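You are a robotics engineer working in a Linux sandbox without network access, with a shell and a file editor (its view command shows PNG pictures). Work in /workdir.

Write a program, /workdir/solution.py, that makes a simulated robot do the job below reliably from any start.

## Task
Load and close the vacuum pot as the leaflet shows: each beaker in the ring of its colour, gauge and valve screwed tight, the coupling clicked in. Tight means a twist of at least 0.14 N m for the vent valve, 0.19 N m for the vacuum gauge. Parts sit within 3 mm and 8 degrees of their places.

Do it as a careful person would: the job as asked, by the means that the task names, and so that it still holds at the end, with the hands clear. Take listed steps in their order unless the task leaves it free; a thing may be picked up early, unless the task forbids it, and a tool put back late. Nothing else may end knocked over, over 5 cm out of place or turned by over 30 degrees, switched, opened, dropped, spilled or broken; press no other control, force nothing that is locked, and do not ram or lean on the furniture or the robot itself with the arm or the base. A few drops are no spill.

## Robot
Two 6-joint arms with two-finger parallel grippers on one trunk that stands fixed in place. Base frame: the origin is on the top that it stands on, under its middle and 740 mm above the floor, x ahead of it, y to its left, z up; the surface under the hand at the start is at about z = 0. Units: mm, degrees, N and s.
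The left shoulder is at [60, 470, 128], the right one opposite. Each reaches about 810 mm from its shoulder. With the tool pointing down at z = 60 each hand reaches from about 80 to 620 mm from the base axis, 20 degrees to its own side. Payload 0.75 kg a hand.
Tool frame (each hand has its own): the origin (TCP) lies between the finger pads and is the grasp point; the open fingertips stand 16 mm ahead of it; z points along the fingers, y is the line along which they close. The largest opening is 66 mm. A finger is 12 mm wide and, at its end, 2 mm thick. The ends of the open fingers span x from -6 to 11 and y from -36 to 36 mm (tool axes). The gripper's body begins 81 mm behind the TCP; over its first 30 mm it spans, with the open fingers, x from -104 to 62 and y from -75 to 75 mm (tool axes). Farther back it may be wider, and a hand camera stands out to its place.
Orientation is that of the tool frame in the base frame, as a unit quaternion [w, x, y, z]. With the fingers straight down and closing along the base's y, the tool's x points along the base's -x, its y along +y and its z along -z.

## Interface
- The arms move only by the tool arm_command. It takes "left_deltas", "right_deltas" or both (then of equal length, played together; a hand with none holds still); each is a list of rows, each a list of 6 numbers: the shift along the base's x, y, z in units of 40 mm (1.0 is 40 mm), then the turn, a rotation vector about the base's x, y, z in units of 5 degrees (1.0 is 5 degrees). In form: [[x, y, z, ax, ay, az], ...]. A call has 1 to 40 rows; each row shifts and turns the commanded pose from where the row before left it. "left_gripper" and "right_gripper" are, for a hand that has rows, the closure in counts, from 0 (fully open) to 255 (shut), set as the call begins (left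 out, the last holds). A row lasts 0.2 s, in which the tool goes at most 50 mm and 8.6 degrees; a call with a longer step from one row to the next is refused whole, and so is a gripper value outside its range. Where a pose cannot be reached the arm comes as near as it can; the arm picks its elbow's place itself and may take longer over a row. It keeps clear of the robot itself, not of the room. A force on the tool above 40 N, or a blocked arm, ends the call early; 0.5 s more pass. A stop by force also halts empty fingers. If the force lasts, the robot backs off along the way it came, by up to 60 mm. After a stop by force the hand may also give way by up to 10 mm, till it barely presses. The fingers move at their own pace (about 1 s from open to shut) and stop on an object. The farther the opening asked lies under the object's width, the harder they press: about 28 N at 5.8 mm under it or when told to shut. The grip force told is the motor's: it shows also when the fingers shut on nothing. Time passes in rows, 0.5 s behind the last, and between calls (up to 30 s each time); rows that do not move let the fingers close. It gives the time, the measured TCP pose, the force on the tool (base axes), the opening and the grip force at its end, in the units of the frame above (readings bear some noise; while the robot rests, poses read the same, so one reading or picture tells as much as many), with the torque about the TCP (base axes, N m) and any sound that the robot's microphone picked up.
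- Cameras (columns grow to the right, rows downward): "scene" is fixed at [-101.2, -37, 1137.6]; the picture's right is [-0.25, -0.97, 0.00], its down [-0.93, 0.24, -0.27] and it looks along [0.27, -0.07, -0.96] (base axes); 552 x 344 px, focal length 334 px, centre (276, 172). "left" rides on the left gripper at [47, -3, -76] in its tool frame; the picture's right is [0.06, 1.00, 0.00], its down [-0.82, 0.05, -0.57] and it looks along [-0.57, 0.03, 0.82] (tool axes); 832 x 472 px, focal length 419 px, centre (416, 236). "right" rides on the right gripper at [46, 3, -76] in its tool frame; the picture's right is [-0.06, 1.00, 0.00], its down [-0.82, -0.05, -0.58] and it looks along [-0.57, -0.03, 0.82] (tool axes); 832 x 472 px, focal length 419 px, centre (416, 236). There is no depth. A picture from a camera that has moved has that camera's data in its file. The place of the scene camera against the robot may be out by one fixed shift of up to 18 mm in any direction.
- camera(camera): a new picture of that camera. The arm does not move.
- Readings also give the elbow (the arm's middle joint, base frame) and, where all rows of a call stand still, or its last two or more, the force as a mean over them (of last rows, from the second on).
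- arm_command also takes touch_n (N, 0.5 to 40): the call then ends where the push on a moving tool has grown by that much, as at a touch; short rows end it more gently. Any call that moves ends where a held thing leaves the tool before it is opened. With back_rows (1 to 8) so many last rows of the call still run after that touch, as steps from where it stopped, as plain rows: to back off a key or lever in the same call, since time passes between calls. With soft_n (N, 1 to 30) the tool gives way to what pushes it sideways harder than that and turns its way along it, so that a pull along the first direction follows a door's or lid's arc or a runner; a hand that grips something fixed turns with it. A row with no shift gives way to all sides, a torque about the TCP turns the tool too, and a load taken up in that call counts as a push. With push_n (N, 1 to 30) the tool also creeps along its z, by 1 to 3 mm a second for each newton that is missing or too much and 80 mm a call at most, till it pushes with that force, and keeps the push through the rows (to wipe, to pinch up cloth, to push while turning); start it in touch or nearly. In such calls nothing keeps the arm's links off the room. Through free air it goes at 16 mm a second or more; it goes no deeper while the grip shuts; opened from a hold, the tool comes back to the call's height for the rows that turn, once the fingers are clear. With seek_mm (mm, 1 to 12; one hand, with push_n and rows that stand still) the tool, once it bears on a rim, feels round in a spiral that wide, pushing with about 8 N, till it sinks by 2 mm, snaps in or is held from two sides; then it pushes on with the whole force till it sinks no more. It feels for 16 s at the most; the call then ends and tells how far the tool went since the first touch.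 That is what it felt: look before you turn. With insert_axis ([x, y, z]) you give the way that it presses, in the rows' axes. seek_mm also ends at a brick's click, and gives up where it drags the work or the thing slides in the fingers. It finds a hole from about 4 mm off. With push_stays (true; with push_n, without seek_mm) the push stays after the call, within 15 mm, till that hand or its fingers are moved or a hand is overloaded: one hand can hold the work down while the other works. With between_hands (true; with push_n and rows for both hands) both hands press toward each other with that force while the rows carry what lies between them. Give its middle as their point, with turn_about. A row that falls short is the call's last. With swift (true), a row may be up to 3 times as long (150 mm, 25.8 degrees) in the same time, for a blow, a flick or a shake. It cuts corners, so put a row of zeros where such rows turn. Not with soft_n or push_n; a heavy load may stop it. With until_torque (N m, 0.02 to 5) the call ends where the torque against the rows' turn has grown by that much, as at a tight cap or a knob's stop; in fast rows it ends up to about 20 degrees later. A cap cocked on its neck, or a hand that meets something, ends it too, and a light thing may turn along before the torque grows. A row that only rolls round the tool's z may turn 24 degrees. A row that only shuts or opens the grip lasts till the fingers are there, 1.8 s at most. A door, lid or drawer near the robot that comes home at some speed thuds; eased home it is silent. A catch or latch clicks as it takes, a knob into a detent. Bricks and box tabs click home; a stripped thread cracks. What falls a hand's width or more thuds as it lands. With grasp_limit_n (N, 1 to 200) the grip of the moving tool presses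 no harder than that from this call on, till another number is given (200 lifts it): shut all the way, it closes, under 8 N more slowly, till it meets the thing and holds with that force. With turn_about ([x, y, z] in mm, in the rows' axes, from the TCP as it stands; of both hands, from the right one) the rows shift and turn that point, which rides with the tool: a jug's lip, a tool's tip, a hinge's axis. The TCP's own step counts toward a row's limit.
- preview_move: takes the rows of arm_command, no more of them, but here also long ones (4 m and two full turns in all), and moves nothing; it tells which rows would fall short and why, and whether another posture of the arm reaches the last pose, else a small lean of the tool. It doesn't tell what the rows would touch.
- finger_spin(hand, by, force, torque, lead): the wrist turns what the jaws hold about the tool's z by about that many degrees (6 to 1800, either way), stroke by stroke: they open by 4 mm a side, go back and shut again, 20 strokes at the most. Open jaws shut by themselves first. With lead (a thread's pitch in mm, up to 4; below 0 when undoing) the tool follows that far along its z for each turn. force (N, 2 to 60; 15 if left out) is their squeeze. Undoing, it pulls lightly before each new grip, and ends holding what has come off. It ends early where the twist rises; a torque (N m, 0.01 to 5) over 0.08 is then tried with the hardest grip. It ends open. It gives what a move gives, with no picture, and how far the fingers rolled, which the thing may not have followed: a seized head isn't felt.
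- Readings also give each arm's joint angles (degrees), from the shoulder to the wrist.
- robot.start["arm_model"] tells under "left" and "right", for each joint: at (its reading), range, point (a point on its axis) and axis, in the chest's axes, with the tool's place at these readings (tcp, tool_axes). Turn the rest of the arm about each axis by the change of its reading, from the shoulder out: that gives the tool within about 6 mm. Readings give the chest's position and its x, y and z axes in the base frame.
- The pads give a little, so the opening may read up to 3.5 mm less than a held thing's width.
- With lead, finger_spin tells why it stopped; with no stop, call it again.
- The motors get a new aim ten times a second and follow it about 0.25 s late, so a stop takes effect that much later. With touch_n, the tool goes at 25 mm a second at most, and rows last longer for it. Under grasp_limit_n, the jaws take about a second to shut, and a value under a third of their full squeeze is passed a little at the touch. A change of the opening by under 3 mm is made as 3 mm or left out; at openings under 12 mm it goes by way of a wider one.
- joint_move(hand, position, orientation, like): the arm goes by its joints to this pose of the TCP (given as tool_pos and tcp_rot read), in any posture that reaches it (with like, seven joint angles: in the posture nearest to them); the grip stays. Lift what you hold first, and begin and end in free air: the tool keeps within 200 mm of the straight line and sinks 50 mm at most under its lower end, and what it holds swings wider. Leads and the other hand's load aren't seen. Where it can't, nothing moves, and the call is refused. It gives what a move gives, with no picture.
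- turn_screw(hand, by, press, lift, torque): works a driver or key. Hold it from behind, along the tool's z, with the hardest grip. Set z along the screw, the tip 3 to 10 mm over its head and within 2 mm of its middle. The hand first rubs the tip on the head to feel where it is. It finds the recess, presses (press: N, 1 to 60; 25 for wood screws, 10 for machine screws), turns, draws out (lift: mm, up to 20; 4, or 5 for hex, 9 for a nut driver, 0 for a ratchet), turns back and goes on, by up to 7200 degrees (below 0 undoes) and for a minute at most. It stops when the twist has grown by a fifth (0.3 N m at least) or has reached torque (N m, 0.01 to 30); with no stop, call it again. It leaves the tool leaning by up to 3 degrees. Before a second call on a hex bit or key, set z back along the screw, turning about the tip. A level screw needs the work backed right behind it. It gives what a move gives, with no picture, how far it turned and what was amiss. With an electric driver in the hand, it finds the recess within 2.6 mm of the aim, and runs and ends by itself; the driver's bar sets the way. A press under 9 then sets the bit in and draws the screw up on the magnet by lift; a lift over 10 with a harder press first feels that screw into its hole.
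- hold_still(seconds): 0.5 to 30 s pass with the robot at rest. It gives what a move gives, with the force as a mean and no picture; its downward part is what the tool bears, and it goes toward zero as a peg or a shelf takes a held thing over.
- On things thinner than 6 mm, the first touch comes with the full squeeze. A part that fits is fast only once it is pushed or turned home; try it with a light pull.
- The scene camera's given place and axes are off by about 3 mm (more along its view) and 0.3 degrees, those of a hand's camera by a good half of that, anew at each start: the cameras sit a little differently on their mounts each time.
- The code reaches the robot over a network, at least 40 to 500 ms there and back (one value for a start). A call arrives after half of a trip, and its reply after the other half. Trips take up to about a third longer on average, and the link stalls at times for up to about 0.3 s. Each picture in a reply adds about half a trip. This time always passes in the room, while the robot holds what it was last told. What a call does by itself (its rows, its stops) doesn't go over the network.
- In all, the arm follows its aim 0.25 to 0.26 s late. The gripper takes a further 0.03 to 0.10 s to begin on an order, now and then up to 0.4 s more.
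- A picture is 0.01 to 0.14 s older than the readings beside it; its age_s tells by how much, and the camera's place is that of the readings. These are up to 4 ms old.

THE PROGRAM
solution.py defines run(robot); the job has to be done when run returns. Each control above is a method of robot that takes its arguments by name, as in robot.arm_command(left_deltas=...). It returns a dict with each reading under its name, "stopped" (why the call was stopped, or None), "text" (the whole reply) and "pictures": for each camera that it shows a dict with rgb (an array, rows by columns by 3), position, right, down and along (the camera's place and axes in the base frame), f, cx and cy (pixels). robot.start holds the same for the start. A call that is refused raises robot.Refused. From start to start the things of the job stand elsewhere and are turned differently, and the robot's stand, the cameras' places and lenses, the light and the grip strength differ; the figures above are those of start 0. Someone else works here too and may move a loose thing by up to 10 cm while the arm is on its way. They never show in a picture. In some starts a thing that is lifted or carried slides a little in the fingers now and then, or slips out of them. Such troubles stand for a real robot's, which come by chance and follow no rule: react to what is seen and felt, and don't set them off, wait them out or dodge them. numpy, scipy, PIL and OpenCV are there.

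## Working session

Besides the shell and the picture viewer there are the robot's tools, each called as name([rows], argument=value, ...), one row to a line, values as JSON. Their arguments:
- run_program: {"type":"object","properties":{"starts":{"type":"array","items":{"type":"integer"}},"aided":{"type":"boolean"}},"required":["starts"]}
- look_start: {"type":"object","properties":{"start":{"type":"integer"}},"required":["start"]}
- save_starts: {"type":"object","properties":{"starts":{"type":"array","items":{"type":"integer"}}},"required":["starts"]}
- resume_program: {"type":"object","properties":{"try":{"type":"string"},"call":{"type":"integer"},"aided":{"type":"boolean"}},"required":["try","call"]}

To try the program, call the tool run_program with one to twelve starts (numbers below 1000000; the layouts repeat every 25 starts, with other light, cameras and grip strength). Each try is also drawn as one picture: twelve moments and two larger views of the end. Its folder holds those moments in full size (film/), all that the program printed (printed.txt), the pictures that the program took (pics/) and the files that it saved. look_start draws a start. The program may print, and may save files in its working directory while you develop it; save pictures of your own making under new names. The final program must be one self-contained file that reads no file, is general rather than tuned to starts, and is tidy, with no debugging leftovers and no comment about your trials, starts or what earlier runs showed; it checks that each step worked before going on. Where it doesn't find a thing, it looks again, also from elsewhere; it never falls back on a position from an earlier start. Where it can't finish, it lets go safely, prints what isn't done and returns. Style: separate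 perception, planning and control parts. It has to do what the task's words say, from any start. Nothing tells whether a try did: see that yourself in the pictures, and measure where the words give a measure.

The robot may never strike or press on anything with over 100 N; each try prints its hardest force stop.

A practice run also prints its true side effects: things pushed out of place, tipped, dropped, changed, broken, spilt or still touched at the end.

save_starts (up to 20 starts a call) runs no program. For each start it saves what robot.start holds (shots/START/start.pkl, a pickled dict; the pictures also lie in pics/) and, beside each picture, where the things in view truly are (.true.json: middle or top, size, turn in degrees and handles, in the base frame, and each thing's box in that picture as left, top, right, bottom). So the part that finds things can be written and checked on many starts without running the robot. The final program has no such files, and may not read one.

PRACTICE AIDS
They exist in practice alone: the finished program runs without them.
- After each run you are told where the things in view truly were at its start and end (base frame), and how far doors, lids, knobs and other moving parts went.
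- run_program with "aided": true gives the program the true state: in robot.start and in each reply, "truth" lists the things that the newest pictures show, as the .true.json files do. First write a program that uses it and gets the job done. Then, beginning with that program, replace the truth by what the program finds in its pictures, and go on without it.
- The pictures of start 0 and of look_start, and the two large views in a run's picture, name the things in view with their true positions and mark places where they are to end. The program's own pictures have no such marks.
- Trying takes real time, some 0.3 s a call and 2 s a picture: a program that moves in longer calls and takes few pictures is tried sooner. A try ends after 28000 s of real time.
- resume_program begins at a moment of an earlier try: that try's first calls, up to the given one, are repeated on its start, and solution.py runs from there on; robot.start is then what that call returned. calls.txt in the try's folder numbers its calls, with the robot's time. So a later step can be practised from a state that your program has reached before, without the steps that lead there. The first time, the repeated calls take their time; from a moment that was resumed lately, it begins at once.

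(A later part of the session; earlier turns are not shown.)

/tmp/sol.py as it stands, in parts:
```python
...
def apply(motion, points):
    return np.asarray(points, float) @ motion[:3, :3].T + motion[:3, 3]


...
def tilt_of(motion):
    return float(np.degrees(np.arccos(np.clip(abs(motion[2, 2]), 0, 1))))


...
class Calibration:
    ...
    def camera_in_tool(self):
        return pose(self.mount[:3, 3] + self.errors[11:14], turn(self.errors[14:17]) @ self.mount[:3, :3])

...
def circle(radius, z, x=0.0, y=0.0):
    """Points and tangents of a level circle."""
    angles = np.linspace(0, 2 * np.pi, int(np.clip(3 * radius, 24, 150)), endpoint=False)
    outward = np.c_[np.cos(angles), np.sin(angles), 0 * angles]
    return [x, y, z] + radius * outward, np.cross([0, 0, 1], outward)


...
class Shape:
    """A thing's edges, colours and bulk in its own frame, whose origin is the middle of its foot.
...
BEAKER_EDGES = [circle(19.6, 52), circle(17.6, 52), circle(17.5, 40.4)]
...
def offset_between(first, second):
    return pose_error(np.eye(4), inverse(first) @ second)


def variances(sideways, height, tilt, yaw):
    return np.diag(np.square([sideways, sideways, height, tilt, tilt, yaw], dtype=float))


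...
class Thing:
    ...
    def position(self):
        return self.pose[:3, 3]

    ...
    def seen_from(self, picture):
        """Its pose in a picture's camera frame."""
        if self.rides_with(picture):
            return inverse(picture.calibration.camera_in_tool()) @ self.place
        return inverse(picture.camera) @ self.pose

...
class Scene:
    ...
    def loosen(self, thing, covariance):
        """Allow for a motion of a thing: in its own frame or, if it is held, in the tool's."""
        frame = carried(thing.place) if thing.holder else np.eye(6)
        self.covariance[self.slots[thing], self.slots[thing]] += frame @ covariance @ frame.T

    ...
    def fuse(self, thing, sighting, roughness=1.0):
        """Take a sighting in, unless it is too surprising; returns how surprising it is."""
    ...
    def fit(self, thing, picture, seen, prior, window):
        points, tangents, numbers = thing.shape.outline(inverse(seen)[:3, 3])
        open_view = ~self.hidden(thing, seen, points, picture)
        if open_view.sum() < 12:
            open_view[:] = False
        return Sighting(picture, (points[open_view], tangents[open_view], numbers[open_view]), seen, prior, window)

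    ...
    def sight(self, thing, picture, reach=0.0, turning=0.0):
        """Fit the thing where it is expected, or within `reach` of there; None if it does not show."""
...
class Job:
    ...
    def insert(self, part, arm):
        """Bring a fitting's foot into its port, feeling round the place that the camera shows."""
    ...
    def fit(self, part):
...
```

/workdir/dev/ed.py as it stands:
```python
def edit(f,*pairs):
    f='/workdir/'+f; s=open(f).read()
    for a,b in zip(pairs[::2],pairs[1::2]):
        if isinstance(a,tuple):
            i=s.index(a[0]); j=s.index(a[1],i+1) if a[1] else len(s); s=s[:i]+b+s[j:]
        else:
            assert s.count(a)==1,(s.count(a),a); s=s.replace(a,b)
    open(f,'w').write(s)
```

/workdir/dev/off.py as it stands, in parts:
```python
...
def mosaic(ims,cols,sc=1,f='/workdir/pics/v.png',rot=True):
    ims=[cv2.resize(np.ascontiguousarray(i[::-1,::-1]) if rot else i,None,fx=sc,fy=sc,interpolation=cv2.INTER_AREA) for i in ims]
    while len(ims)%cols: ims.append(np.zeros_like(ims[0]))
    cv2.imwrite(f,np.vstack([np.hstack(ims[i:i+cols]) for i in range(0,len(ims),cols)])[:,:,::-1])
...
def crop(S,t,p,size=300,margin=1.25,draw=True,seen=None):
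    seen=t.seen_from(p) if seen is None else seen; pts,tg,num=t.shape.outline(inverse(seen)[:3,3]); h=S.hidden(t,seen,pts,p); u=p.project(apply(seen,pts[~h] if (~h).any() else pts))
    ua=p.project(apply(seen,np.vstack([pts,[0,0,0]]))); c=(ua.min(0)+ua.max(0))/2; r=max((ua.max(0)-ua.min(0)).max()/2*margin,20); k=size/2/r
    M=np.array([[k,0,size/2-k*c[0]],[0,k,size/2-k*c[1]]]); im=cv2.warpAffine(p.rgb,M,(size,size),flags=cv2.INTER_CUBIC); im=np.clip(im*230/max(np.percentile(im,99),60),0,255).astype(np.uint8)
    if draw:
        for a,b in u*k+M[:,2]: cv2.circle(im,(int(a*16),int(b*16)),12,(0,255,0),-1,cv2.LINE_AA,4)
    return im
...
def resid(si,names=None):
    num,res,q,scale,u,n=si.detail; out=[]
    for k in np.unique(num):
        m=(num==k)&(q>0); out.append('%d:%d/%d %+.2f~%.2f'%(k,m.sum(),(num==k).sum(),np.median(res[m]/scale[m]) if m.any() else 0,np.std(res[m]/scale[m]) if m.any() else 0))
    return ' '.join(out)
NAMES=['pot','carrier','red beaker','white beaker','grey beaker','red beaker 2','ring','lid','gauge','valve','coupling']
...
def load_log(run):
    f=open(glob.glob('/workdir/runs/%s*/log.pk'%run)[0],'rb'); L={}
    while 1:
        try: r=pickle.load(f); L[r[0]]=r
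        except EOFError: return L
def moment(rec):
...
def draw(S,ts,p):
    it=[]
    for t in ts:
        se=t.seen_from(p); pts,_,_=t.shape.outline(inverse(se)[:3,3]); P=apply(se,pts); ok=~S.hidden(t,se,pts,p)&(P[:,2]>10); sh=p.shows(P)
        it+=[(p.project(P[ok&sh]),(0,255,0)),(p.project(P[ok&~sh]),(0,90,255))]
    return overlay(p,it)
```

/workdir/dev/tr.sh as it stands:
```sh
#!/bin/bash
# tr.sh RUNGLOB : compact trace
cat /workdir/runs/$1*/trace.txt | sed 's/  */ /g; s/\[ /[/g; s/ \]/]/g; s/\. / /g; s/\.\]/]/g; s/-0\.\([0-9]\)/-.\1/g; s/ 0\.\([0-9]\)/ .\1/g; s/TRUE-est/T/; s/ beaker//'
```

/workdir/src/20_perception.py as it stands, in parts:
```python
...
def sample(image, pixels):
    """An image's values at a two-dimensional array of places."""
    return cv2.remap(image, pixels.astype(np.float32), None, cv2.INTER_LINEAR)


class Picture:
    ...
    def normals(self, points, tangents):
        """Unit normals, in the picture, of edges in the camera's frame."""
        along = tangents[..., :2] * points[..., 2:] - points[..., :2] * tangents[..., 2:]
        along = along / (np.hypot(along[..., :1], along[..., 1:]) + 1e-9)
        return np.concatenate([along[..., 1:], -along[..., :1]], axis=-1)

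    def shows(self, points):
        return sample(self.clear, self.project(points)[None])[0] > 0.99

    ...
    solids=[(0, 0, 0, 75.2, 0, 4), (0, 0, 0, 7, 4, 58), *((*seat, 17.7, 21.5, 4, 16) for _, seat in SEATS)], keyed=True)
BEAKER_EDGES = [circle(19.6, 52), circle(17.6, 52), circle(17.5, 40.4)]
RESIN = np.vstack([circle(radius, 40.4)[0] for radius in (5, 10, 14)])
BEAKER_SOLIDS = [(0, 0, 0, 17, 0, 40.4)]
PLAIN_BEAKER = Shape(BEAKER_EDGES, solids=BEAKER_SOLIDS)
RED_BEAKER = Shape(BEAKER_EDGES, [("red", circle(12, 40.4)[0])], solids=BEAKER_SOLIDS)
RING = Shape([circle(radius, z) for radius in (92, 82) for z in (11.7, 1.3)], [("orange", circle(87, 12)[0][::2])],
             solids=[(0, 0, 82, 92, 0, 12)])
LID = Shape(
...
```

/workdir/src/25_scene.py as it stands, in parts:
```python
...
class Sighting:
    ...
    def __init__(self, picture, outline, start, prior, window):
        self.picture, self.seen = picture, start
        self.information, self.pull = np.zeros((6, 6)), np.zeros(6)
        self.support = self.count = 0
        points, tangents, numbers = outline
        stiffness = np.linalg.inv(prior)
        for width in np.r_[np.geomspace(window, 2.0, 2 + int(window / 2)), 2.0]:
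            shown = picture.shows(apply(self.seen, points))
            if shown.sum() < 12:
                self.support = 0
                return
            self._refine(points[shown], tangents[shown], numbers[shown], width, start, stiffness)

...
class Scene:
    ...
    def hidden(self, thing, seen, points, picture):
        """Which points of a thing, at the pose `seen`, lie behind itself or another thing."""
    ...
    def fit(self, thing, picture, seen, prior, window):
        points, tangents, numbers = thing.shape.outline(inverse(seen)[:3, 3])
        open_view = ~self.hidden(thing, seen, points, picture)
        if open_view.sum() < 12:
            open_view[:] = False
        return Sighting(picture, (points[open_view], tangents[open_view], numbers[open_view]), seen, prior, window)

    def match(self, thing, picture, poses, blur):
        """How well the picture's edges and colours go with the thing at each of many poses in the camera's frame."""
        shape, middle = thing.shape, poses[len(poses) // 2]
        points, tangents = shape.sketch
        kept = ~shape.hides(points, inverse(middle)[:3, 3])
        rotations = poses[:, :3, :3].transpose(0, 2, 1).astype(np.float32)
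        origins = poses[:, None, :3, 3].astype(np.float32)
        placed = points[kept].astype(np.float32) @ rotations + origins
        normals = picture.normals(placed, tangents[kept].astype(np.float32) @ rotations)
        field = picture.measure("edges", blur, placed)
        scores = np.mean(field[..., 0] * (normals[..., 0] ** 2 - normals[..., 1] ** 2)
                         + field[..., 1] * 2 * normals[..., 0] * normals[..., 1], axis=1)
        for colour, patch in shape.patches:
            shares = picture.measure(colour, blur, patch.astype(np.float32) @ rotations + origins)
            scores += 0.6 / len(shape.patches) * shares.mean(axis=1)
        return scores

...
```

View /workdir/runs/044_start121/film.png

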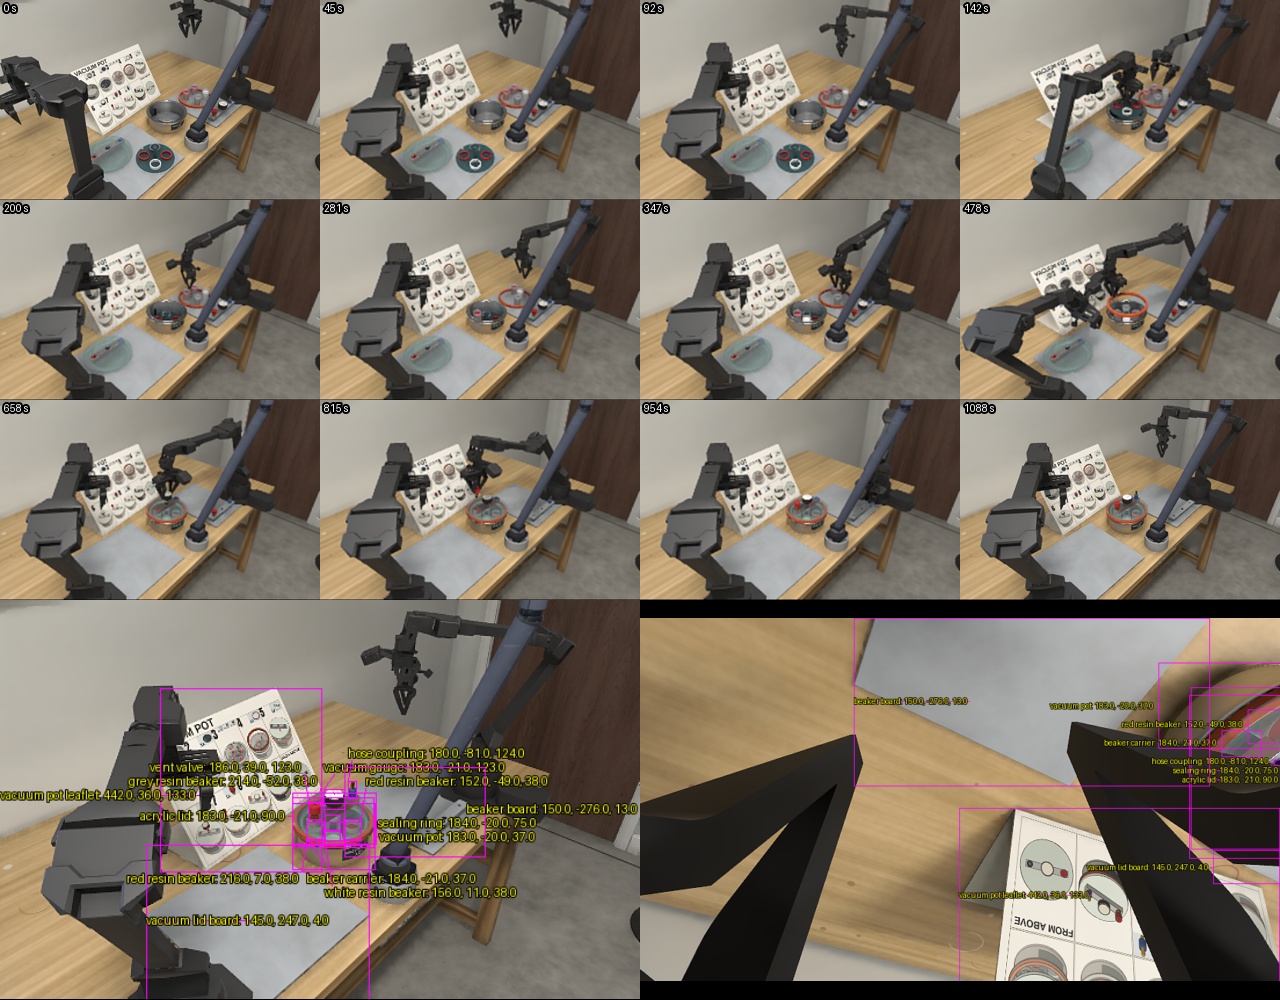

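```bash
cd /workdir && dev/tr.sh 044_start121 | awk '$1>=76 && $1<=182' | cut -c1-150
```

```text
76 132 move l [70.1 185.1 83.1] h-94 f[2 0 -9] tw-.06 w15.0 e [-1 .6 -1.5]
76 132 CHECKPOINT 76 set_down carrier
76 132 SET_DOWN carrier real 114 
76 132 LINE_UP carrier real 114 (80.0, -75.33378882604973)
77 134 move l [69.6 185.8 141.8] h-94 f[1 0 -10] tw0.01 w14.7 e [-.4 .7 -.8]
78 138 move l [187.1 -15.3 144.7] h-95 f[-7 21 -6] tw0.02 w14.7 e [0.2 0 2.1]
82 140 obs carrier H l #80 sup .92 n224 s0 [186.8 -16.5 97.5] tilt .4 T [-3.6 -3.5 -.5] y0 t0 z97
82 140 obs carrier H r #82 sup .82 n675 s4 [186.6 -16.4 97.5] tilt .5 T [-3.3 -3.7 -.5] y0 t0 z97
82 140 obs pot l #80 NONE [187.1 -15.6 -.1] tilt .0 T [-4.1 -4.4 .1] y1 t0 z0
82 140 obs pot r #82 sup .77 n302 s6 [187.4 -15.4 -.1] tilt .0 T [-4.5 -4.6 .1] y1 t0 z0
83 142 move l [187.1 -15 136.2] h-95 f[2 -8 5] tw0.05 w14.7 e [-.7 -.1 1]
86 143 obs carrier H l #85 sup .91 n224 s0 [186.2 -15.8 89.1] tilt .3 T [-3.2 -4.3 -.6] y0 t0 z89
86 143 obs carrier H r #86 sup .85 n675 s3 [186.1 -15.8 88.9] tilt .3 T [-3.2 -4.3 -.4] y0 t0 z89
86 143 obs pot l #85 NONE [187.4 -15.4 -.1] tilt .0 T [-4.5 -4.6 .1] y1 t0 z0
86 143 obs pot r #86 sup .76 n290 s4 [187.4 -15.5 -.1] tilt .0 T [-4.4 -4.5 .1] y1 t0 z0
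91 148 settle l [187.8 -14.6 135.1] h-95 f[3 -10 1] tw-.05 w14.7 e [0.4 .1 -.2 -.4 -.2 .2]
94 149 obs carrier H l #93 sup .92 n223 s0 [187.5 -14.7 88.2] tilt .3 T [-3.3 -4.4 .3] y0 t0 z88
94 149 obs carrier H r #94 sup .86 n675 s2 [187.4 -14.7 88.2] tilt .3 T [-3.3 -4.4 .3] y0 t0 z88
94 149 obs pot l #93 NONE [187.4 -15.5 -.1] tilt .0 T [-4.4 -4.5 .1] y1 t0 z0
94 149 obs pot r #94 sup .79 n294 s3 [187.4 -15.7 -.1] tilt .0 T [-4.4 -4.3 .1] y1 t0 z0
95 151 settle l [187.8 -14.4 135.6] h-95 f[-1 4 -4] tw-.03 w14.7 e [0.3 .5 .3 -.4 -.3 .2]
98 152 obs carrier H l #97 sup .93 n223 s0 [187.5 -15.1 88.6] tilt .4 T [-3.3 -4 -.6] y0 t0 z88
98 152 obs carrier H r #98 sup .86 n675 s1 [187.5 -15.1 88.6] tilt .4 T [-3.3 -4 -.6] y0 t0 z88
98 152 obs pot l #97 NONE [187.4 -15.7 -.1] tilt .0 T [-4.4 -4.3 .1] y1 t0 z0
98 152 obs pot r #98 sup .79 n294 s2 [187.3 -15.8 -.1] tilt .0 T [-4.4 -4.2 .1] y1 t0 z0
98 152 LINE_UP carrier real 136 (44.0, -75.33378882604973)
99 154 move l [188.2 -15.7 102.3] h-95 f[1 -4 5] tw0.02 w15.0 e [0.5 -.4 3]
102 155 obs carrier H l #101 sup .89 n228 s113 [187.4 -16.4 55.1] tilt .5 T [-3.4 -4.8 -1.1] y3 t1 z54
102 155 obs carrier H r #102 sup .88 n608 s116 [187.4 -16.4 55.1] tilt .5 T [-3.4 -4.8 -1.1] y3 t1 z54
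102 155 obs carrier H l #101 sup .91 n223 s8 [187.6 -16.4 54.4] tilt .6 T [-3.4 -4.8 -.4] y1 t1 z54
102 155 obs carrier H r #102 sup .89 n599 s1 [187.6 -16.4 54.3] tilt .6 T [-3.3 -4.8 -.3] y1 t1 z54
102 155 obs pot l #101 sup .86 n115 s4 [186.9 -15.7 -.1] tilt .0 T [-3.9 -4.3 .1] y1 t0 z0
102 155 obs pot r #102 sup .80 n343 s23 [187.3 -15.6 -0] tilt .0 T [-4.3 -4.4 0] y1 t0 z0
110 164 settle l [187.5 -15 98.8] h-98 f[5 -17 -2] tw-.01 w15.0 e [-.2 .1 -1.2 .1 -.2 .1]
113 165 obs carrier H l #112 sup .89 n226 s0 [187 -15.3 51.2] tilt .2 T [-2.9 -4.6 .3] y1 t0 z51
113 165 obs carrier H r #113 sup .90 n605 s4 [187 -15.2 51.2] tilt .2 T [-2.9 -4.7 .3] y1 t0 z51
113 165 obs pot l #112 sup .87 n115 s3 [187 -15.4 -0] tilt .0 T [-4 -4.6 0] y1 t0 z0
113 165 obs pot r #113 sup .79 n343 s20 [187.3 -15.3 -0] tilt .0 T [-4.3 -4.7 0] y1 t0 z0
114 169 move l [188.4 -15.9 62.7] h-98 f[-0 -3 4] tw0.04 w15.0 e [0.4 -.6 2.7]
117 170 obs carrier H l #116 sup .85 n225 s1 [187.8 -16.7 14.7] tilt .5 T [-3.7 -4.6 -.7] y1 t1 z14
117 170 obs carrier H r #117 sup .82 n302 s4 [187.7 -16.6 14.6] tilt .5 T [-3.7 -4.7 -.6] y1 t1 z14
119 172 settle l [188.1 -15.7 60.1] h-98 f[-3 9 -0] tw0.00 w15.0 e [0.1 -.2 0 .1 .1 .2]
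127 179 sink [4.6 2.5] l [188.3 -15.9 55.3] h-98 f[-3 11 1] tw-.01 w15.0
128 180 grip [40] l [188.2 -16.3 55] h-98 f[1 -7 0] tw0.03 w40.0
128 180 INSPECT carrier real 162 
129 182 move l [188.7 -16 87.2] h-98 f[-0 2 -8] tw-.02 w40.0 e [0.5 .3 -2.1]
130 183 grip [66] l [188.5 -17 88.1] h-98 f[-2 4 -3] tw0.02 w66.0
132 183 obs carrier l #131 sup .82 n486 s0 [187.3 -16.4 7.6] tilt .2 T [-3.3 -4.7 .4] y0 t0 z8
132 183 obs carrier r #132 sup .83 n206 s5 [187.3 -16.4 7.5] tilt .1 T [-3.4 -4.6 .5] y0 t0 z8
132 183 obs pot l #131 sup .86 n236 s6 [186.8 -15.4 -0] tilt .0 T [-3.8 -4.6 0] y1 t0 z0
132 183 obs pot r #132 sup .68 n353 s23 [187.3 -15.4 -0] tilt .0 T [-4.3 -4.6 0] y1 t0 z0
132 183 PLACED carrier 1.1 .1
132 183 CHECKPOINT 132 fit red
133 185 move l [188.3 -17.5 194.6] h-98 f[-5 22 -10] tw0.06 w66.0 e [0.1 -.5 -.4]
134 189 move l [229.3 329.1 250] h-30 f[7 -8 6] tw0.02 w66.0 e [-.7 -.9 0]
134 189 PICK red real 168 
135 190 grip [66] r [173 -234.3 146] h86 f[-3 -4 -0] tw0.05 w66.0
136 191 move r [172.9 -233.6 194.7] h86 f[2 0 -9] tw-.09 w66.0 e [-0 .7 -.3]
137 194 move r [237.6 -234.8 194.4] h53 f[-5 -9 -6] tw0.03 w66.0 e [-.9 -.2 -.6]
138 195 move r [237.7 -234.3 156.6] h53 f[1 2 6] tw0.00 w66.0 e [-.8 .3 .6]
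140 196 obs red r #140 sup .86 n162 s1 [238.3 -234.5 8] tilt .0 T [-2.3 -4.5 -0] y0 t0 z8
142 198 move r [237.6 -234.2 100.4] h53 f[0 2 6] tw-.03 w66.0 e [-.7 .3 -.6]
144 198 obs red r #144 sup .87 n162 s0 [238.5 -234.4 8] tilt .0 T [-2.5 -4.6 -0] y0 t0 z8
145 200 grip [54] r [236.5 -233.5 100.3] h53 f[1 1 0] tw0.02 w53.9
146 201 settle r [237.4 -234.2 100.3] h52 f[-0 1 -0] tw0.02 w53.9 e [-1.1 .2 -.7 -0 .2 -.7]
147 203 move r [238.2 -234.8 56.5] h53 f[1 3 6] tw-.04 w53.9 e [-.3 -.4 .5]
149 204 obs red r #149 sup .79 n162 s3 [238.3 -234.1 8] tilt .1 T [-2.3 -4.8 -0] y0 t0 z8
150 205 settle r [237.7 -234.3 56.3] h53 f[1 2 -0] tw0.03 w53.9 e [-.6 -.2 .3 -.2 .2 .3]
151 207 grip [0 15] r [237.2 -234.4 56.2] h53 f[-1 1 0] tw0.01 w36.7
152 209 move r [236.7 -235.2 85.2] h53 f[-0 -1 -9] tw0.03 w36.7 e [-.5 -.8 -1.1]
152 209 CHECKPOINT 152 set_down red
152 209 SET_DOWN red real 182 
152 209 LINE_UP red real 182 (72.0, 42.594123299707675)
153 210 move r [235.1 -235.8 143.3] h53 f[1 -1 -9] tw0.02 w36.7 e [-1.6 -.5 -.8]
154 214 move r [217.3 12.2 145.4] h43 f[-5 -20 -6] tw0.02 w36.7 e [-.6 -.3 1.2]
156 215 obs red H r #156 sup .82 n109 s2 [216.6 12.1 98.6] tilt 1.2 T [-3 -4.4 -2.1] y0 t0 z97
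156 215 obs carrier r #156 sup .89 n180 s-1 [187.3 -16.3 8.3] tilt .0 T [-3.3 -4.7 -.3] y0 t0 z8
156 215 obs pot r #156 sup .83 n217 s5 [187.1 -15.3 -0] tilt .0 T [-4.1 -4.7 0] y1 t0 z0
157 217 move r [218.9 12.8 129.6] h43 f[7 22 2] tw-.01 w36.7 e [0.4 .3 -2]
159 218 obs red H r #159 sup .82 n111 s6 [219.7 12.6 81.4] tilt .3 T [-3.6 -4.6 -.9] y0 t1 z80
159 218 obs carrier r #159 sup .84 n174 s1 [187.4 -16.3 8.2] tilt .0 T [-3.4 -4.7 -.2] y0 t0 z8
159 218 obs pot r #159 sup .82 n213 s2 [187 -15.3 0] tilt .0 T [-4.1 -4.7 -0] y1 t0 z0
162 222 settle r [218.2 12.3 133.4] h43 f[2 7 -2] tw0.00 w36.7 e [0 .1 1.5 .2 -.3 .1]
164 223 obs red H r #164 sup .77 n110 s1 [218.6 13.2 85.7] tilt .5 T [-3.5 -4 -1.2] y0 t1 z85
164 223 obs carrier r #164 sup .84 n173 s2 [187.1 -16.3 8.2] tilt .0 T [-3.1 -4.7 -.2] y0 t0 z8
164 223 obs pot r #164 sup .81 n211 s3 [186.7 -15.3 0] tilt .0 T [-3.7 -4.7 -0] y1 t0 z0
164 223 LINE_UP red real 194 (19.0, 42.594123299707675)
165 225 move r [218.3 12.8 80.1] h42 f[0 4 5] tw0.02 w36.7 e [0.3 .5 1.2]
167 226 obs red H r #167 sup .77 n110 s1 [219 13.2 31.9] tilt .5 T [-2.9 -4 -.4] y0 t1 z31
167 226 obs carrier r #167 sup .80 n198 s6 [187.4 -16.3 8.1] tilt .0 T [-3.4 -4.7 -.1] y0 t0 z8
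167 226 obs pot r #167 sup .63 n146 s35 [186.9 -15.3 0] tilt .0 T [-3.9 -4.7 -0] y1 t0 z0
168 228 move r [219.1 12.9 65] h43 f[1 4 5] tw-.07 w36.7 e [0.6 .1 1.1]
170 229 obs red H r #170 sup .77 n110 s0 [219.6 13.3 16.7] tilt .5 T [-3.5 -4.1 -1.2] y0 t1 z16
170 229 settle r [218.7 12.4 64.6] h43 f[0 2 -1] tw0.02 w36.7 e [0.3 -.4 .7 0 -0 .2]
178 236 sink [5.1 2.5] r [218.9 11.7 60.4] h43 f[-2 -8 4] tw-.02 w36.7
179 237 grip [48] r [219 11.4 59.2] h43 f[1 1 -3] tw0.04 w47.7
179 237 INSPECT red real 206 
180 239 move r [219.2 10.6 93.1] h43 f[-1 -3 -8] tw0.00 w47.7 e [0.2 -.8 -2]
181 240 grip [66] r [219.2 11.1 94] h43 f[1 7 2] tw0.03 w65.8
182 240 obs red r #182 sup .86 n162 s-0 [219.8 12 12] tilt .2 T [-3.9 -5.1 0] y0 t0 z12
182 240 obs carrier r #182 sup .73 n210 s4 [187.6 -16.1 8] tilt .0 T [-3.6 -4.9 -0] y0 t0 z8
182 240 obs pot r #182 sup .71 n235 s22 [186.4 -15.1 0] tilt .0 T [-3.4 -4.9 -0] y1 t0 z0
182 240 PLACED red 1.1 .0
182 240 CHECKPOINT 182 fit white
182 240 PICK white real 209 
```

```bash
cd /workdir && export OMP_NUM_THREADS=1 OPENBLAS_NUM_THREADS=1 && cat > /tmp/a.py <<'E'
exec(open('/workdir/dev/off.py').read())
ims=[]
for run,ns in (('044_start121',(102,132,167,182)),):
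    L=load_log(run)
    for n in ns:
        S,T,p=moment(L[n]); t=T['pot']; S.loosen(t,variances(.3,0,0,.2)); si=S.sight(t,p)
        print(n,resid(si),'| off',offset_between(t.seen_from(p),si.seen),'s %.0f'%S.fuse(t,si))
        ims.append(draw(S,[t],p))
mosaic(ims,2,0.9)
E
python /tmp/a.py; for r in 118 119 120 121; do dev/tr.sh 044_start$r | grep "obs pot" | grep -v NONE | awk '{s=$10; sub("s","",s); n++; if(s+0>30)a++; else if(s+0>15)b++} END{print n,a,b}'; done
```

```text
102 0:138/145 +0.17~0.36 1:81/81 -0.53~0.66 2:113/118 +0.07~0.60 | off [ 0.52  0.    0.17 -0.04 -0.41 -0.  ] s 9
132 0:135/150 +0.26~0.46 1:81/81 -0.22~0.64 2:115/118 -0.00~0.62 5:0/2 +0.00~0.00 6:2/2 -0.04~0.33 | off [ 0.49 -0.1   0.03  0.25 -0.2  -0.01] s 6
167 0:24/34 -0.22~0.07 1:8/15 +0.36~0.06 2:24/28 -0.09~0.07 3:26/31 -0.14~0.08 7:17/17 -0.05~0.06 8:5/6 -0.08~0.26 9:10/11 +0.05~0.08 | off [-0.08  0.16 -0.   -0.28 -0.4  -0.23] s 5
182 0:50/50 +0.26~0.24 1:41/50 +0.10~0.16 2:44/44 -0.41~0.16 3:40/52 -0.14~0.27 5:0/1 +0.00~0.00 6:0/1 +0.00~0.00 7:15/15 -0.03~0.07 8:12/17 -0.10~0.27 9:6/6 +0.08~0.04 | off [-0.71  0.13  0.18 -0.18 -0.76  0.06] s 22
117 7 12
40 1 5
55 3 4
71 3 7
```

View /workdir/pics/v.png

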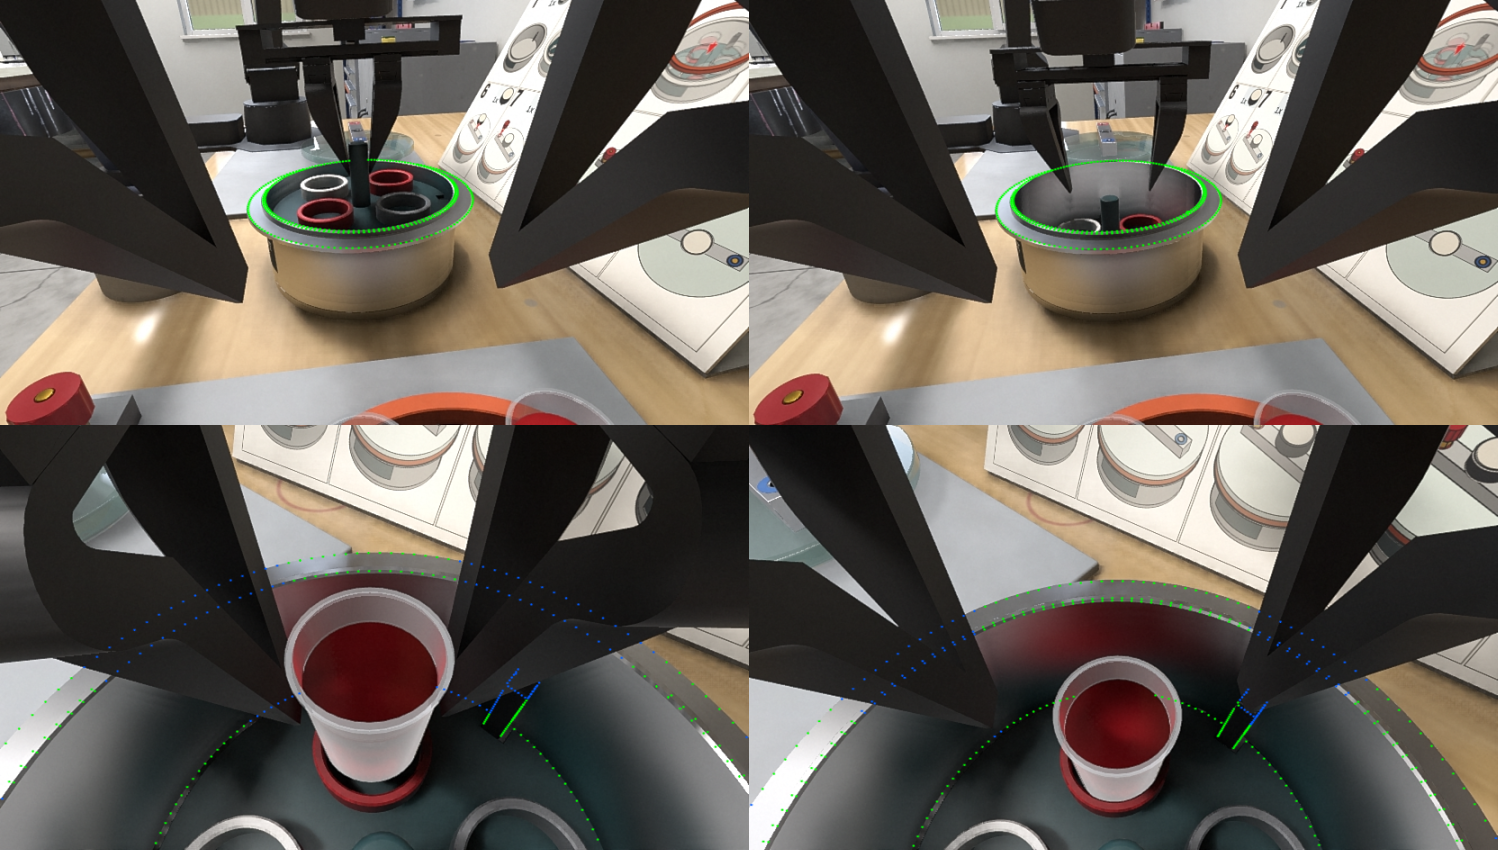

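```bash
cd /workdir && export OMP_NUM_THREADS=1 OPENBLAS_NUM_THREADS=1 && cat > /tmp/a.py <<'E'
exec(open('/workdir/dev/off.py').read())
ims=[]
def shp(r0,z0=0.3): return Shape(BEAKER_EDGES+[circle(r0,z0)],walls=[(r0+.1,2,r0+(18.4-r0)*40/48,40)],solids=[(0,0,0,r0-.3,0,40.4)])
L=load_log('044_start121')
for n in sorted(L):
    if not 140<=n<=359: continue
    S,T,p=moment(L[n])
    k={0:'red beaker',1:'white beaker',2:'grey beaker',3:'red beaker 2'}[(n>182)+(n>258)+(n>306)]; t=T[k]
    if not t.known or (p.calibration.side=='left'): continue
    si=S.sight(t,p)
    if si is None: continue
    S.fuse(t,si); t.shape=shp(15.5)
    if n in (144,149,159,167,182,226,283,290,326,340) or len(ims)<0: ims.append(crop(S,t,p,300,1.15))
    si=S.fit(t,p,t.seen_from(p),variances(.01,.01,.01,.01),5)
    print(n,k[:3],'H' if t.holder else ' ','%.2f'%si.support,resid(si))
mosaic(ims,5)
E
python /tmp/a.py | cut -c1-150 | awk 'NR%2==0'
```

```text
144 red   0.68 0:58/58 -0.00~0.21 1:51/52 -0.05~0.15 2:52/52 +0.11~0.24 3:3/22 -0.81~0.68 4:10/19 +0.02~0.61 5:18/19 +0.25~0.18
156 red H 0.57 0:27/35 -0.07~0.15 1:35/36 -0.05~0.08 2:37/40 +0.12~0.19 3:3/22 +0.02~0.47 4:12/19 +0.12~0.14 5:5/15 +0.50~0.47
164 red H 0.60 0:27/35 -0.06~0.11 1:35/35 -0.01~0.05 2:36/40 +0.14~0.21 3:6/22 -0.07~0.48 4:13/19 +0.14~0.34 5:9/16 +0.54~0.07
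170 red H 0.58 0:31/35 -0.11~0.14 1:36/36 -0.02~0.06 2:31/40 +0.28~0.24 3:6/22 +0.09~0.25 4:8/19 -0.41~0.10 5:7/15 +0.42~0.11
188 whi   0.71 0:57/58 +0.08~0.09 1:47/52 -0.07~0.28 2:46/52 -0.06~0.32 3:5/22 -0.71~0.62 4:16/19 -0.63~0.58 5:19/19 +0.45~0.13
216 whi   0.61 0:57/58 +0.04~0.14 1:44/52 -0.01~0.21 2:49/52 +0.17~0.28 3:2/22 -0.78~0.00 4:19/19 -0.58~0.12 5:9/19 +0.64~0.44
226 whi H 0.79 0:31/33 +0.04~0.08 1:32/34 -0.01~0.07 2:33/37 -0.10~0.13 3:16/22 -0.28~0.21 4:19/19 -0.35~0.16 5:14/14 +0.39~0.13
233 whi H 0.79 0:30/34 +0.07~0.09 1:33/34 +0.01~0.06 2:35/37 -0.07~0.14 3:15/22 -0.32~0.22 4:19/19 -0.36~0.16 5:13/14 +0.39~0.11
239 whi H 0.72 0:32/33 -0.01~0.11 1:33/34 -0.03~0.14 2:30/37 +0.08~0.17 3:17/22 -0.28~0.17 4:19/19 -0.25~0.13 5:14/14 +0.15~0.20
258 whi   0.77 0:56/58 -0.02~0.07 1:48/52 +0.08~0.10 2:50/52 -0.00~0.22 3:3/12 -0.57~0.28 4:10/19 -0.33~0.17 5:19/19 +0.40~0.21
268 gre   0.69 0:58/58 +0.00~0.10 1:52/52 -0.04~0.19 2:49/52 -0.01~0.26 3:8/22 +0.05~0.44 4:18/19 -0.41~0.45 5:19/19 +0.29~0.20
279 gre H 0.77 0:31/34 -0.01~0.12 1:32/34 -0.01~0.09 2:33/36 -0.07~0.16 3:21/22 -0.23~0.34 4:19/19 -0.40~0.19 5:14/14 +0.21~0.08
286 gre H 0.86 0:31/34 +0.06~0.06 1:33/34 -0.00~0.08 2:33/36 -0.09~0.13 3:18/22 -0.23~0.19 4:19/19 -0.35~0.15 5:14/14 +0.19~0.08
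292 gre H 0.71 0:31/34 -0.02~0.11 1:34/34 -0.01~0.08 2:22/36 +0.13~0.15 3:12/15 -0.34~0.32 4:15/19 -0.31~0.18 5:14/14 +0.24~0.06
312 red   0.63 0:57/58 +0.11~0.26 1:51/52 -0.01~0.15 2:48/52 +0.19~0.36 3:5/22 -0.76~0.73 4:15/19 -0.75~0.60 5:18/19 +0.37~0.43
320 red   0.64 0:50/58 -0.07~0.15 1:52/52 -0.03~0.10 2:49/52 +0.18~0.18 3:3/22 +0.09~0.31 4:13/19 +0.16~0.28 5:14/19 +0.30~0.16
329 red H 0.71 0:31/34 -0.07~0.06 1:32/33 -0.03~0.06 2:36/37 +0.14~0.14 3:10/22 +0.19~0.31 4:10/19 -0.33~0.13 5:13/14 -0.39~0.42
336 red H 0.66 0:33/34 -0.06~0.06 1:32/33 -0.04~0.07 2:30/37 +0.27~0.25 3:7/22 +0.09~0.25 4:8/19 -0.36~0.24 5:13/14 +0.43~0.44
343 red H 0.63 0:32/34 -0.09~0.07 1:32/33 -0.06~0.06 2:24/37 +0.26~0.16 3:6/22 -0.23~0.35 4:7/19 -0.37~0.09 5:8/14 +0.39~0.09
```

View /workdir/pics/v.png

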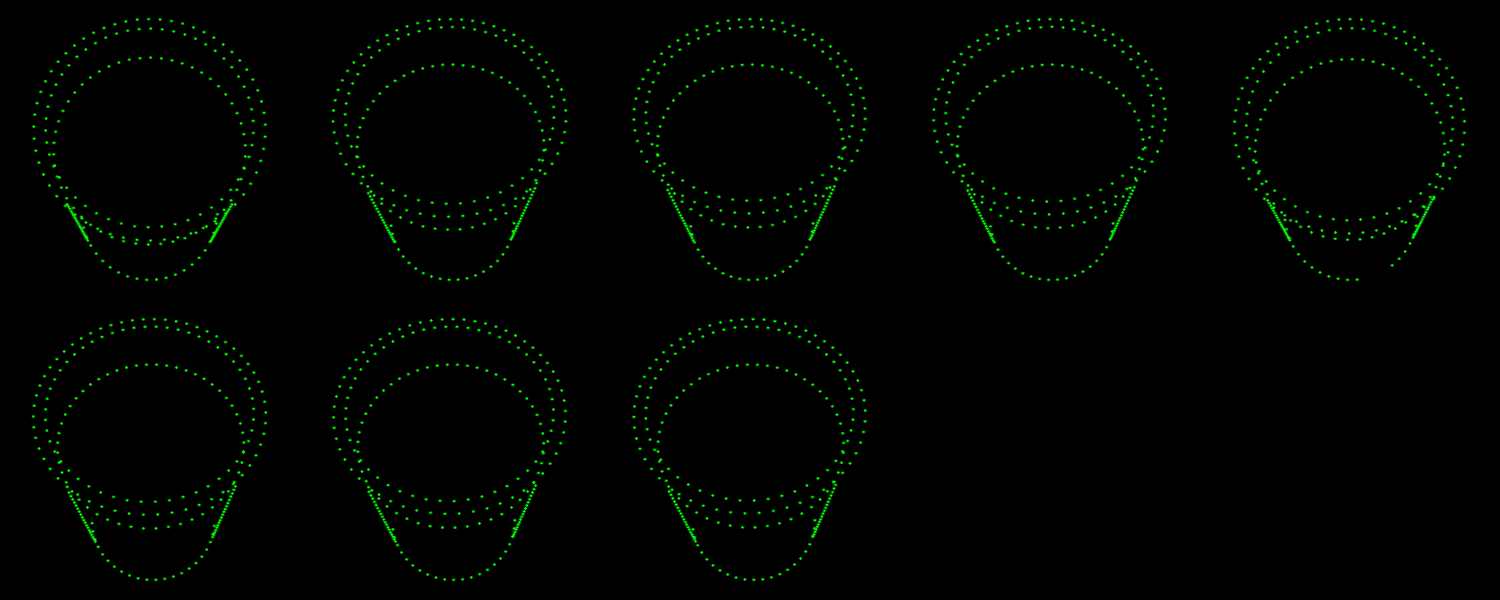

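```bash
cd /workdir && export OMP_NUM_THREADS=1 OPENBLAS_NUM_THREADS=1 && sed -i 's/np.clip(im\*230\/max/np.clip(im*230.0\/max/' dev/off.py && cat > /tmp/a.py <<'E'
exec(open('/workdir/dev/off.py').read())
ims=[]
def shp(r0,z0=0.3): return Shape(BEAKER_EDGES+[circle(r0,z0)],walls=[(r0+.1,2,r0+(18.4-r0)*40/48,40)],solids=[(0,0,0,r0-.3,0,40.4)])
L=load_log('044_start121')
for n in (149,159,167,226,286,336):
    S,T,p=moment(L[n])
    k={0:'red beaker',1:'white beaker',2:'grey beaker',3:'red beaker 2'}[(n>182)+(n>258)+(n>306)]; t=T[k]
    si=S.sight(t,p); S.fuse(t,si); t.shape=shp(15.5)
    ims.append(crop(S,t,p,450,1.15))
mosaic(ims,3)
E
python /tmp/a.py
```

```text
(no output)
```

View /workdir/pics/v.png

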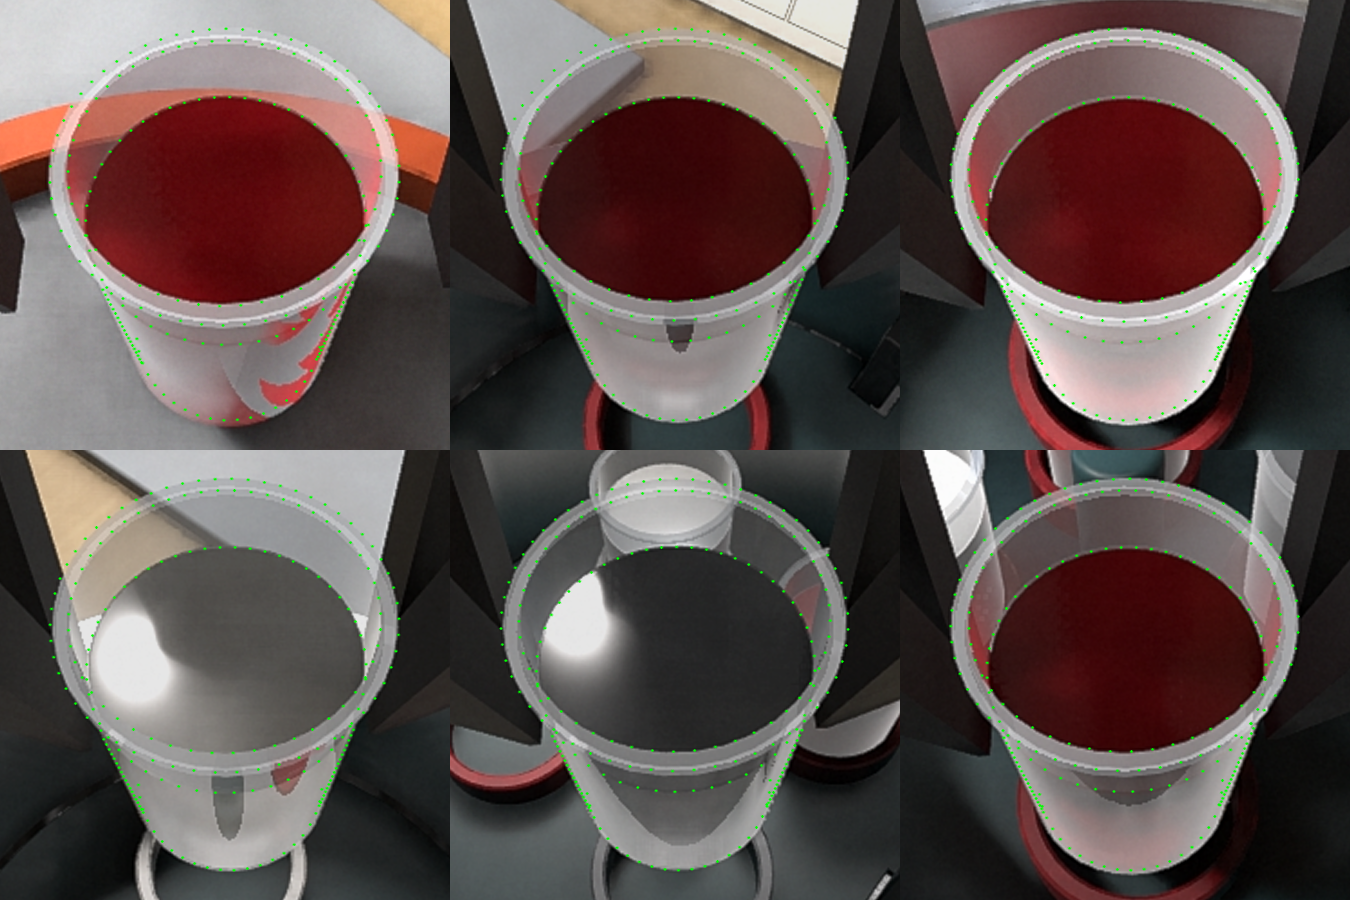

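```bash
cd /workdir && export OMP_NUM_THREADS=1 OPENBLAS_NUM_THREADS=1 && cat > /tmp/a.py <<'E'
exec(open('/workdir/dev/off.py').read())
def shp(r0,r1,rr=17.5): return Shape(BEAKER_EDGES[:2]+[circle(rr,40.4),circle(r0,0.3)],walls=[(r0+.1,2,r1,40)],solids=[(0,0,0,r0-.3,0,40.4)])
V=[(16.0,18.1),(16.3,18.1),(16.6,18.1),(16.3,18.4)]
res={v:[] for v in V}
for run in ('044_start121','044_start118','044_start120'):
  L=load_log(run)
  for n in sorted(L)[::2]:
    st=L[n][4]; h=[i for i in range(2,6) if st['things'][i][1] in ('left','right')]
    if not h or L[n][1]!=st['things'][h[0]][1]: continue
    S,T,p=moment(L[n]); t=T[NAMES[h[0]]]
    if t.position[2]<20: continue
    for v in V:
        t.shape=shp(*v); si=S.fit(t,p,t.seen_from(p),variances(1,1,2,.1),5)
        num,r,q,sc,u,nn=si.detail
        row=[np.median((r/sc)[(num==k)&(q>0)]) if ((num==k)&(q>0)).sum()>4 else np.nan for k in range(6)]
        place=p.calibration.camera_in_tool()@si.seen
        res[v].append(row+[si.support]+list(place[:3,3]-t.place[:3,3])+[tilt_of(place)])
for v in V: a=np.array(res[v]); print(v,len(a),np.nanmedian(a,0),'\n      sd',np.nanstd(a,0))
E
python /tmp/a.py
```

```text
(16.0, 18.1) 29 [-0.05 -0.    0.09 -0.11 -0.1   0.1   0.8   0.25 -0.04 -0.18  0.58] 
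      sd [0.05 0.03 0.11 0.07 0.06 0.07 0.05 0.46 0.39 0.48 0.27]
(16.3, 18.1) 29 [-0.04 -0.01  0.13 -0.09 -0.04  0.06  0.81 -0.11 -0.04  0.02  0.38] 
      sd [0.05 0.03 0.11 0.06 0.05 0.06 0.05 0.46 0.39 0.49 0.27]
(16.6, 18.1) 29 [-0.06 -0.01  0.16 -0.01  0.02 -0.01  0.83 -0.43 -0.07  0.2   0.28] 
      sd [0.06 0.04 0.12 0.06 0.05 0.07 0.05 0.45 0.38 0.5  0.36]
(16.3, 18.4) 29 [-0.1  -0.06  0.1  -0.14  0.03 -0.02  0.81 -0.21 -0.06  0.19  0.36] 
      sd [0.06 0.04 0.11 0.06 0.06 0.07 0.04 0.46 0.39 0.47 0.27]
```

```bash
cd /workdir && export OMP_NUM_THREADS=1 OPENBLAS_NUM_THREADS=1 && cp -r src /tmp/src_1 && cat dev/sv.py && python - <<'E'
import sys; sys.path.insert(0,'/workdir/dev')
from ed import edit
edit('src/20_perception.py',
('BEAKER_EDGES = [','RING = Shape'),
'''RESIN = np.vstack([circle(radius, 40.4)[0] for radius in (5, 10, 14)])
PLAIN_BEAKER, RED_BEAKER = (
    Shape([circle(19.6, 52), circle(17.6, 52), circle(17.5, 40.4), circle(16.6, 0.3)], patches,
          walls=[(16.7, 2, 18.1, 40)], solids=[(0, 0, 0, 16.4, 0, 40.4)])
    for patches in ([], [("red", circle(12, 40.4)[0])]))
''',
'''    """An image's values at a two-dimensional array of places."""
''','''    """An image's values at a two-dimensional array of places."""
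    if not pixels.size:
        return np.zeros(pixels.shape[:2] + image.shape[2:], image.dtype)
''')
edit('src/25_scene.py',
'''            shown = picture.shows(apply(self.seen, points))
''','''            shown = picture.shows(apply(self.seen, points))
            shown &= np.bincount(numbers, shown)[numbers] > 3
''',
'''        open_view = ~self.hidden(thing, seen, points, picture)
        if open_view.sum() < 12:
            open_view[:] = False
''','''        open_view = ~self.hidden(thing, seen, points, picture)
''',
'''        scores = np.mean(field[..., 0] * (normals[..., 0] ** 2 - normals[..., 1] ** 2)
                         + field[..., 1] * 2 * normals[..., 0] * normals[..., 1], axis=1)
''','''        scores = np.sum(field[..., 0] * (normals[..., 0] ** 2 - normals[..., 1] ** 2)
                        + field[..., 1] * 2 * normals[..., 0] * normals[..., 1], axis=1) / max(kept.sum(), 1)
''')
E
```

```text
exec(open('/workdir/dev/off.py').read())
import resource
TN2={'pot':'vacuum pot','carrier':'beaker carrier','lid':'acrylic lid','sealing ring':'sealing ring','red beaker':'red resin beaker','white beaker':'white resin beaker','grey beaker':'grey resin beaker'}
class A2(FakeArm):
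    def __init__(s,robot,side): s.calibration=Calibration(side); s.side=side; s.joints=np.zeros(6)
Arm=A2
def replay(run):
    f=open(glob.glob('/workdir/runs/%s*/log.pk'%run)[0],'rb'); recs=[pickle.load(f) for i in range(16)]
    J=Job(None); J.rest=lambda a:None; truth={}
    def tour(arm,poses):
        out=[]
        for n,side,sh,tr,st in recs:
            if side==arm.side:
                arm.calibration.mount=st['cal'][side][0]; sh=dict(sh); sh['rgb']=cv2.imdecode(sh['rgb'],1); out.append(Picture(sh,arm.calibration,st['cal'][side][5]))
                for nm in set(x['name'] for x in tr):
                    c=[x for x in tr if x['name']==nm]
                    if len(c)>=len(truth.get(nm,[])): truth[nm]=c
        return out
    J.tour=tour; t0=time.process_time()
    global survey_poses
    survey_poses=lambda a,t:None
    try: J.survey()
    except Setback as e: print(e)
    E=[]
    for t in J.scene.things:
        c=truth.get(TN2.get(t.name,t.name))
        if c: E.append(min((np.array(x['centre'][:2])-t.position[:2] for x in c),key=np.linalg.norm))
    print(run,'cpu %.0f'%(time.process_time()-t0),'rss',resource.getrusage(0).ru_maxrss//1024,np.round(np.linalg.norm(E-np.median(E,0),axis=1),1) if E else '')
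    return J
if __name__=='__main__':
    for r in sys.argv[1:]: replay(r)
```

```bash
cd /workdir && export OMP_NUM_THREADS=1 OPENBLAS_NUM_THREADS=1 && (python dev/sv.py 043_start114 043_start115 043_start116 043_start117 > /tmp/o1 2>&1 & python dev/sv.py 044_start118 044_start119 044_start120 044_start121 042_start113 > /tmp/o2 2>&1; wait; cat /tmp/o1 /tmp/o2)
```

```text
043_start114 cpu 27 rss 534 [0.5 1.6 0.5 0.1 0.3 0.1 0.1 1.8 0.3 0.5 0.3]
043_start115 cpu 22 rss 538 [ 4.3  9.1  1.2  1.4  0.   2.   1.  10.2  2.6  2.8  3.4]
043_start116 cpu 24 rss 563 [1.3 3.  0.8 0.9 0.1 0.4 0.7 4.  1.4 1.3 1.8]
043_start117 cpu 23 rss 563 [1.2 1.3 0.5 0.8 0.2 0.6 0.6 1.7 0.6 0.1 0.1]
044_start118 cpu 27 rss 529 [1.  0.8 0.2 0.2 0.  0.3 0.1 1.  0.2 0.3 0.5]
044_start119 cpu 22 rss 532 [1.2 2.5 0.4 0.3 0.2 0.4 0.4 3.1 0.9 1.  1.3]
044_start120 cpu 23 rss 557 [1.6 1.8 0.5 0.4 0.1 0.7 0.3 2.6 0.5 0.6 0.8]
044_start121 cpu 23 rss 558 [2.1 3.  0.5 0.7 0.  0.8 0.6 4.6 1.2 1.1 1.5]
Traceback (most recent call last):
  File "/workdir/dev/sv.py", line 31, in <module>
    for r in sys.argv[1:]: replay(r)
                           ~~~~~~^^^
  File "/workdir/dev/sv.py", line 8, in replay
    f=open(glob.glob('/workdir/runs/%s*/log.pk'%run)[0],'rb'); recs=[pickle.load(f) for i in range(16)]
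                                                                     ~~~~~~~~~~~^^^
EOFError: Ran out of input
```

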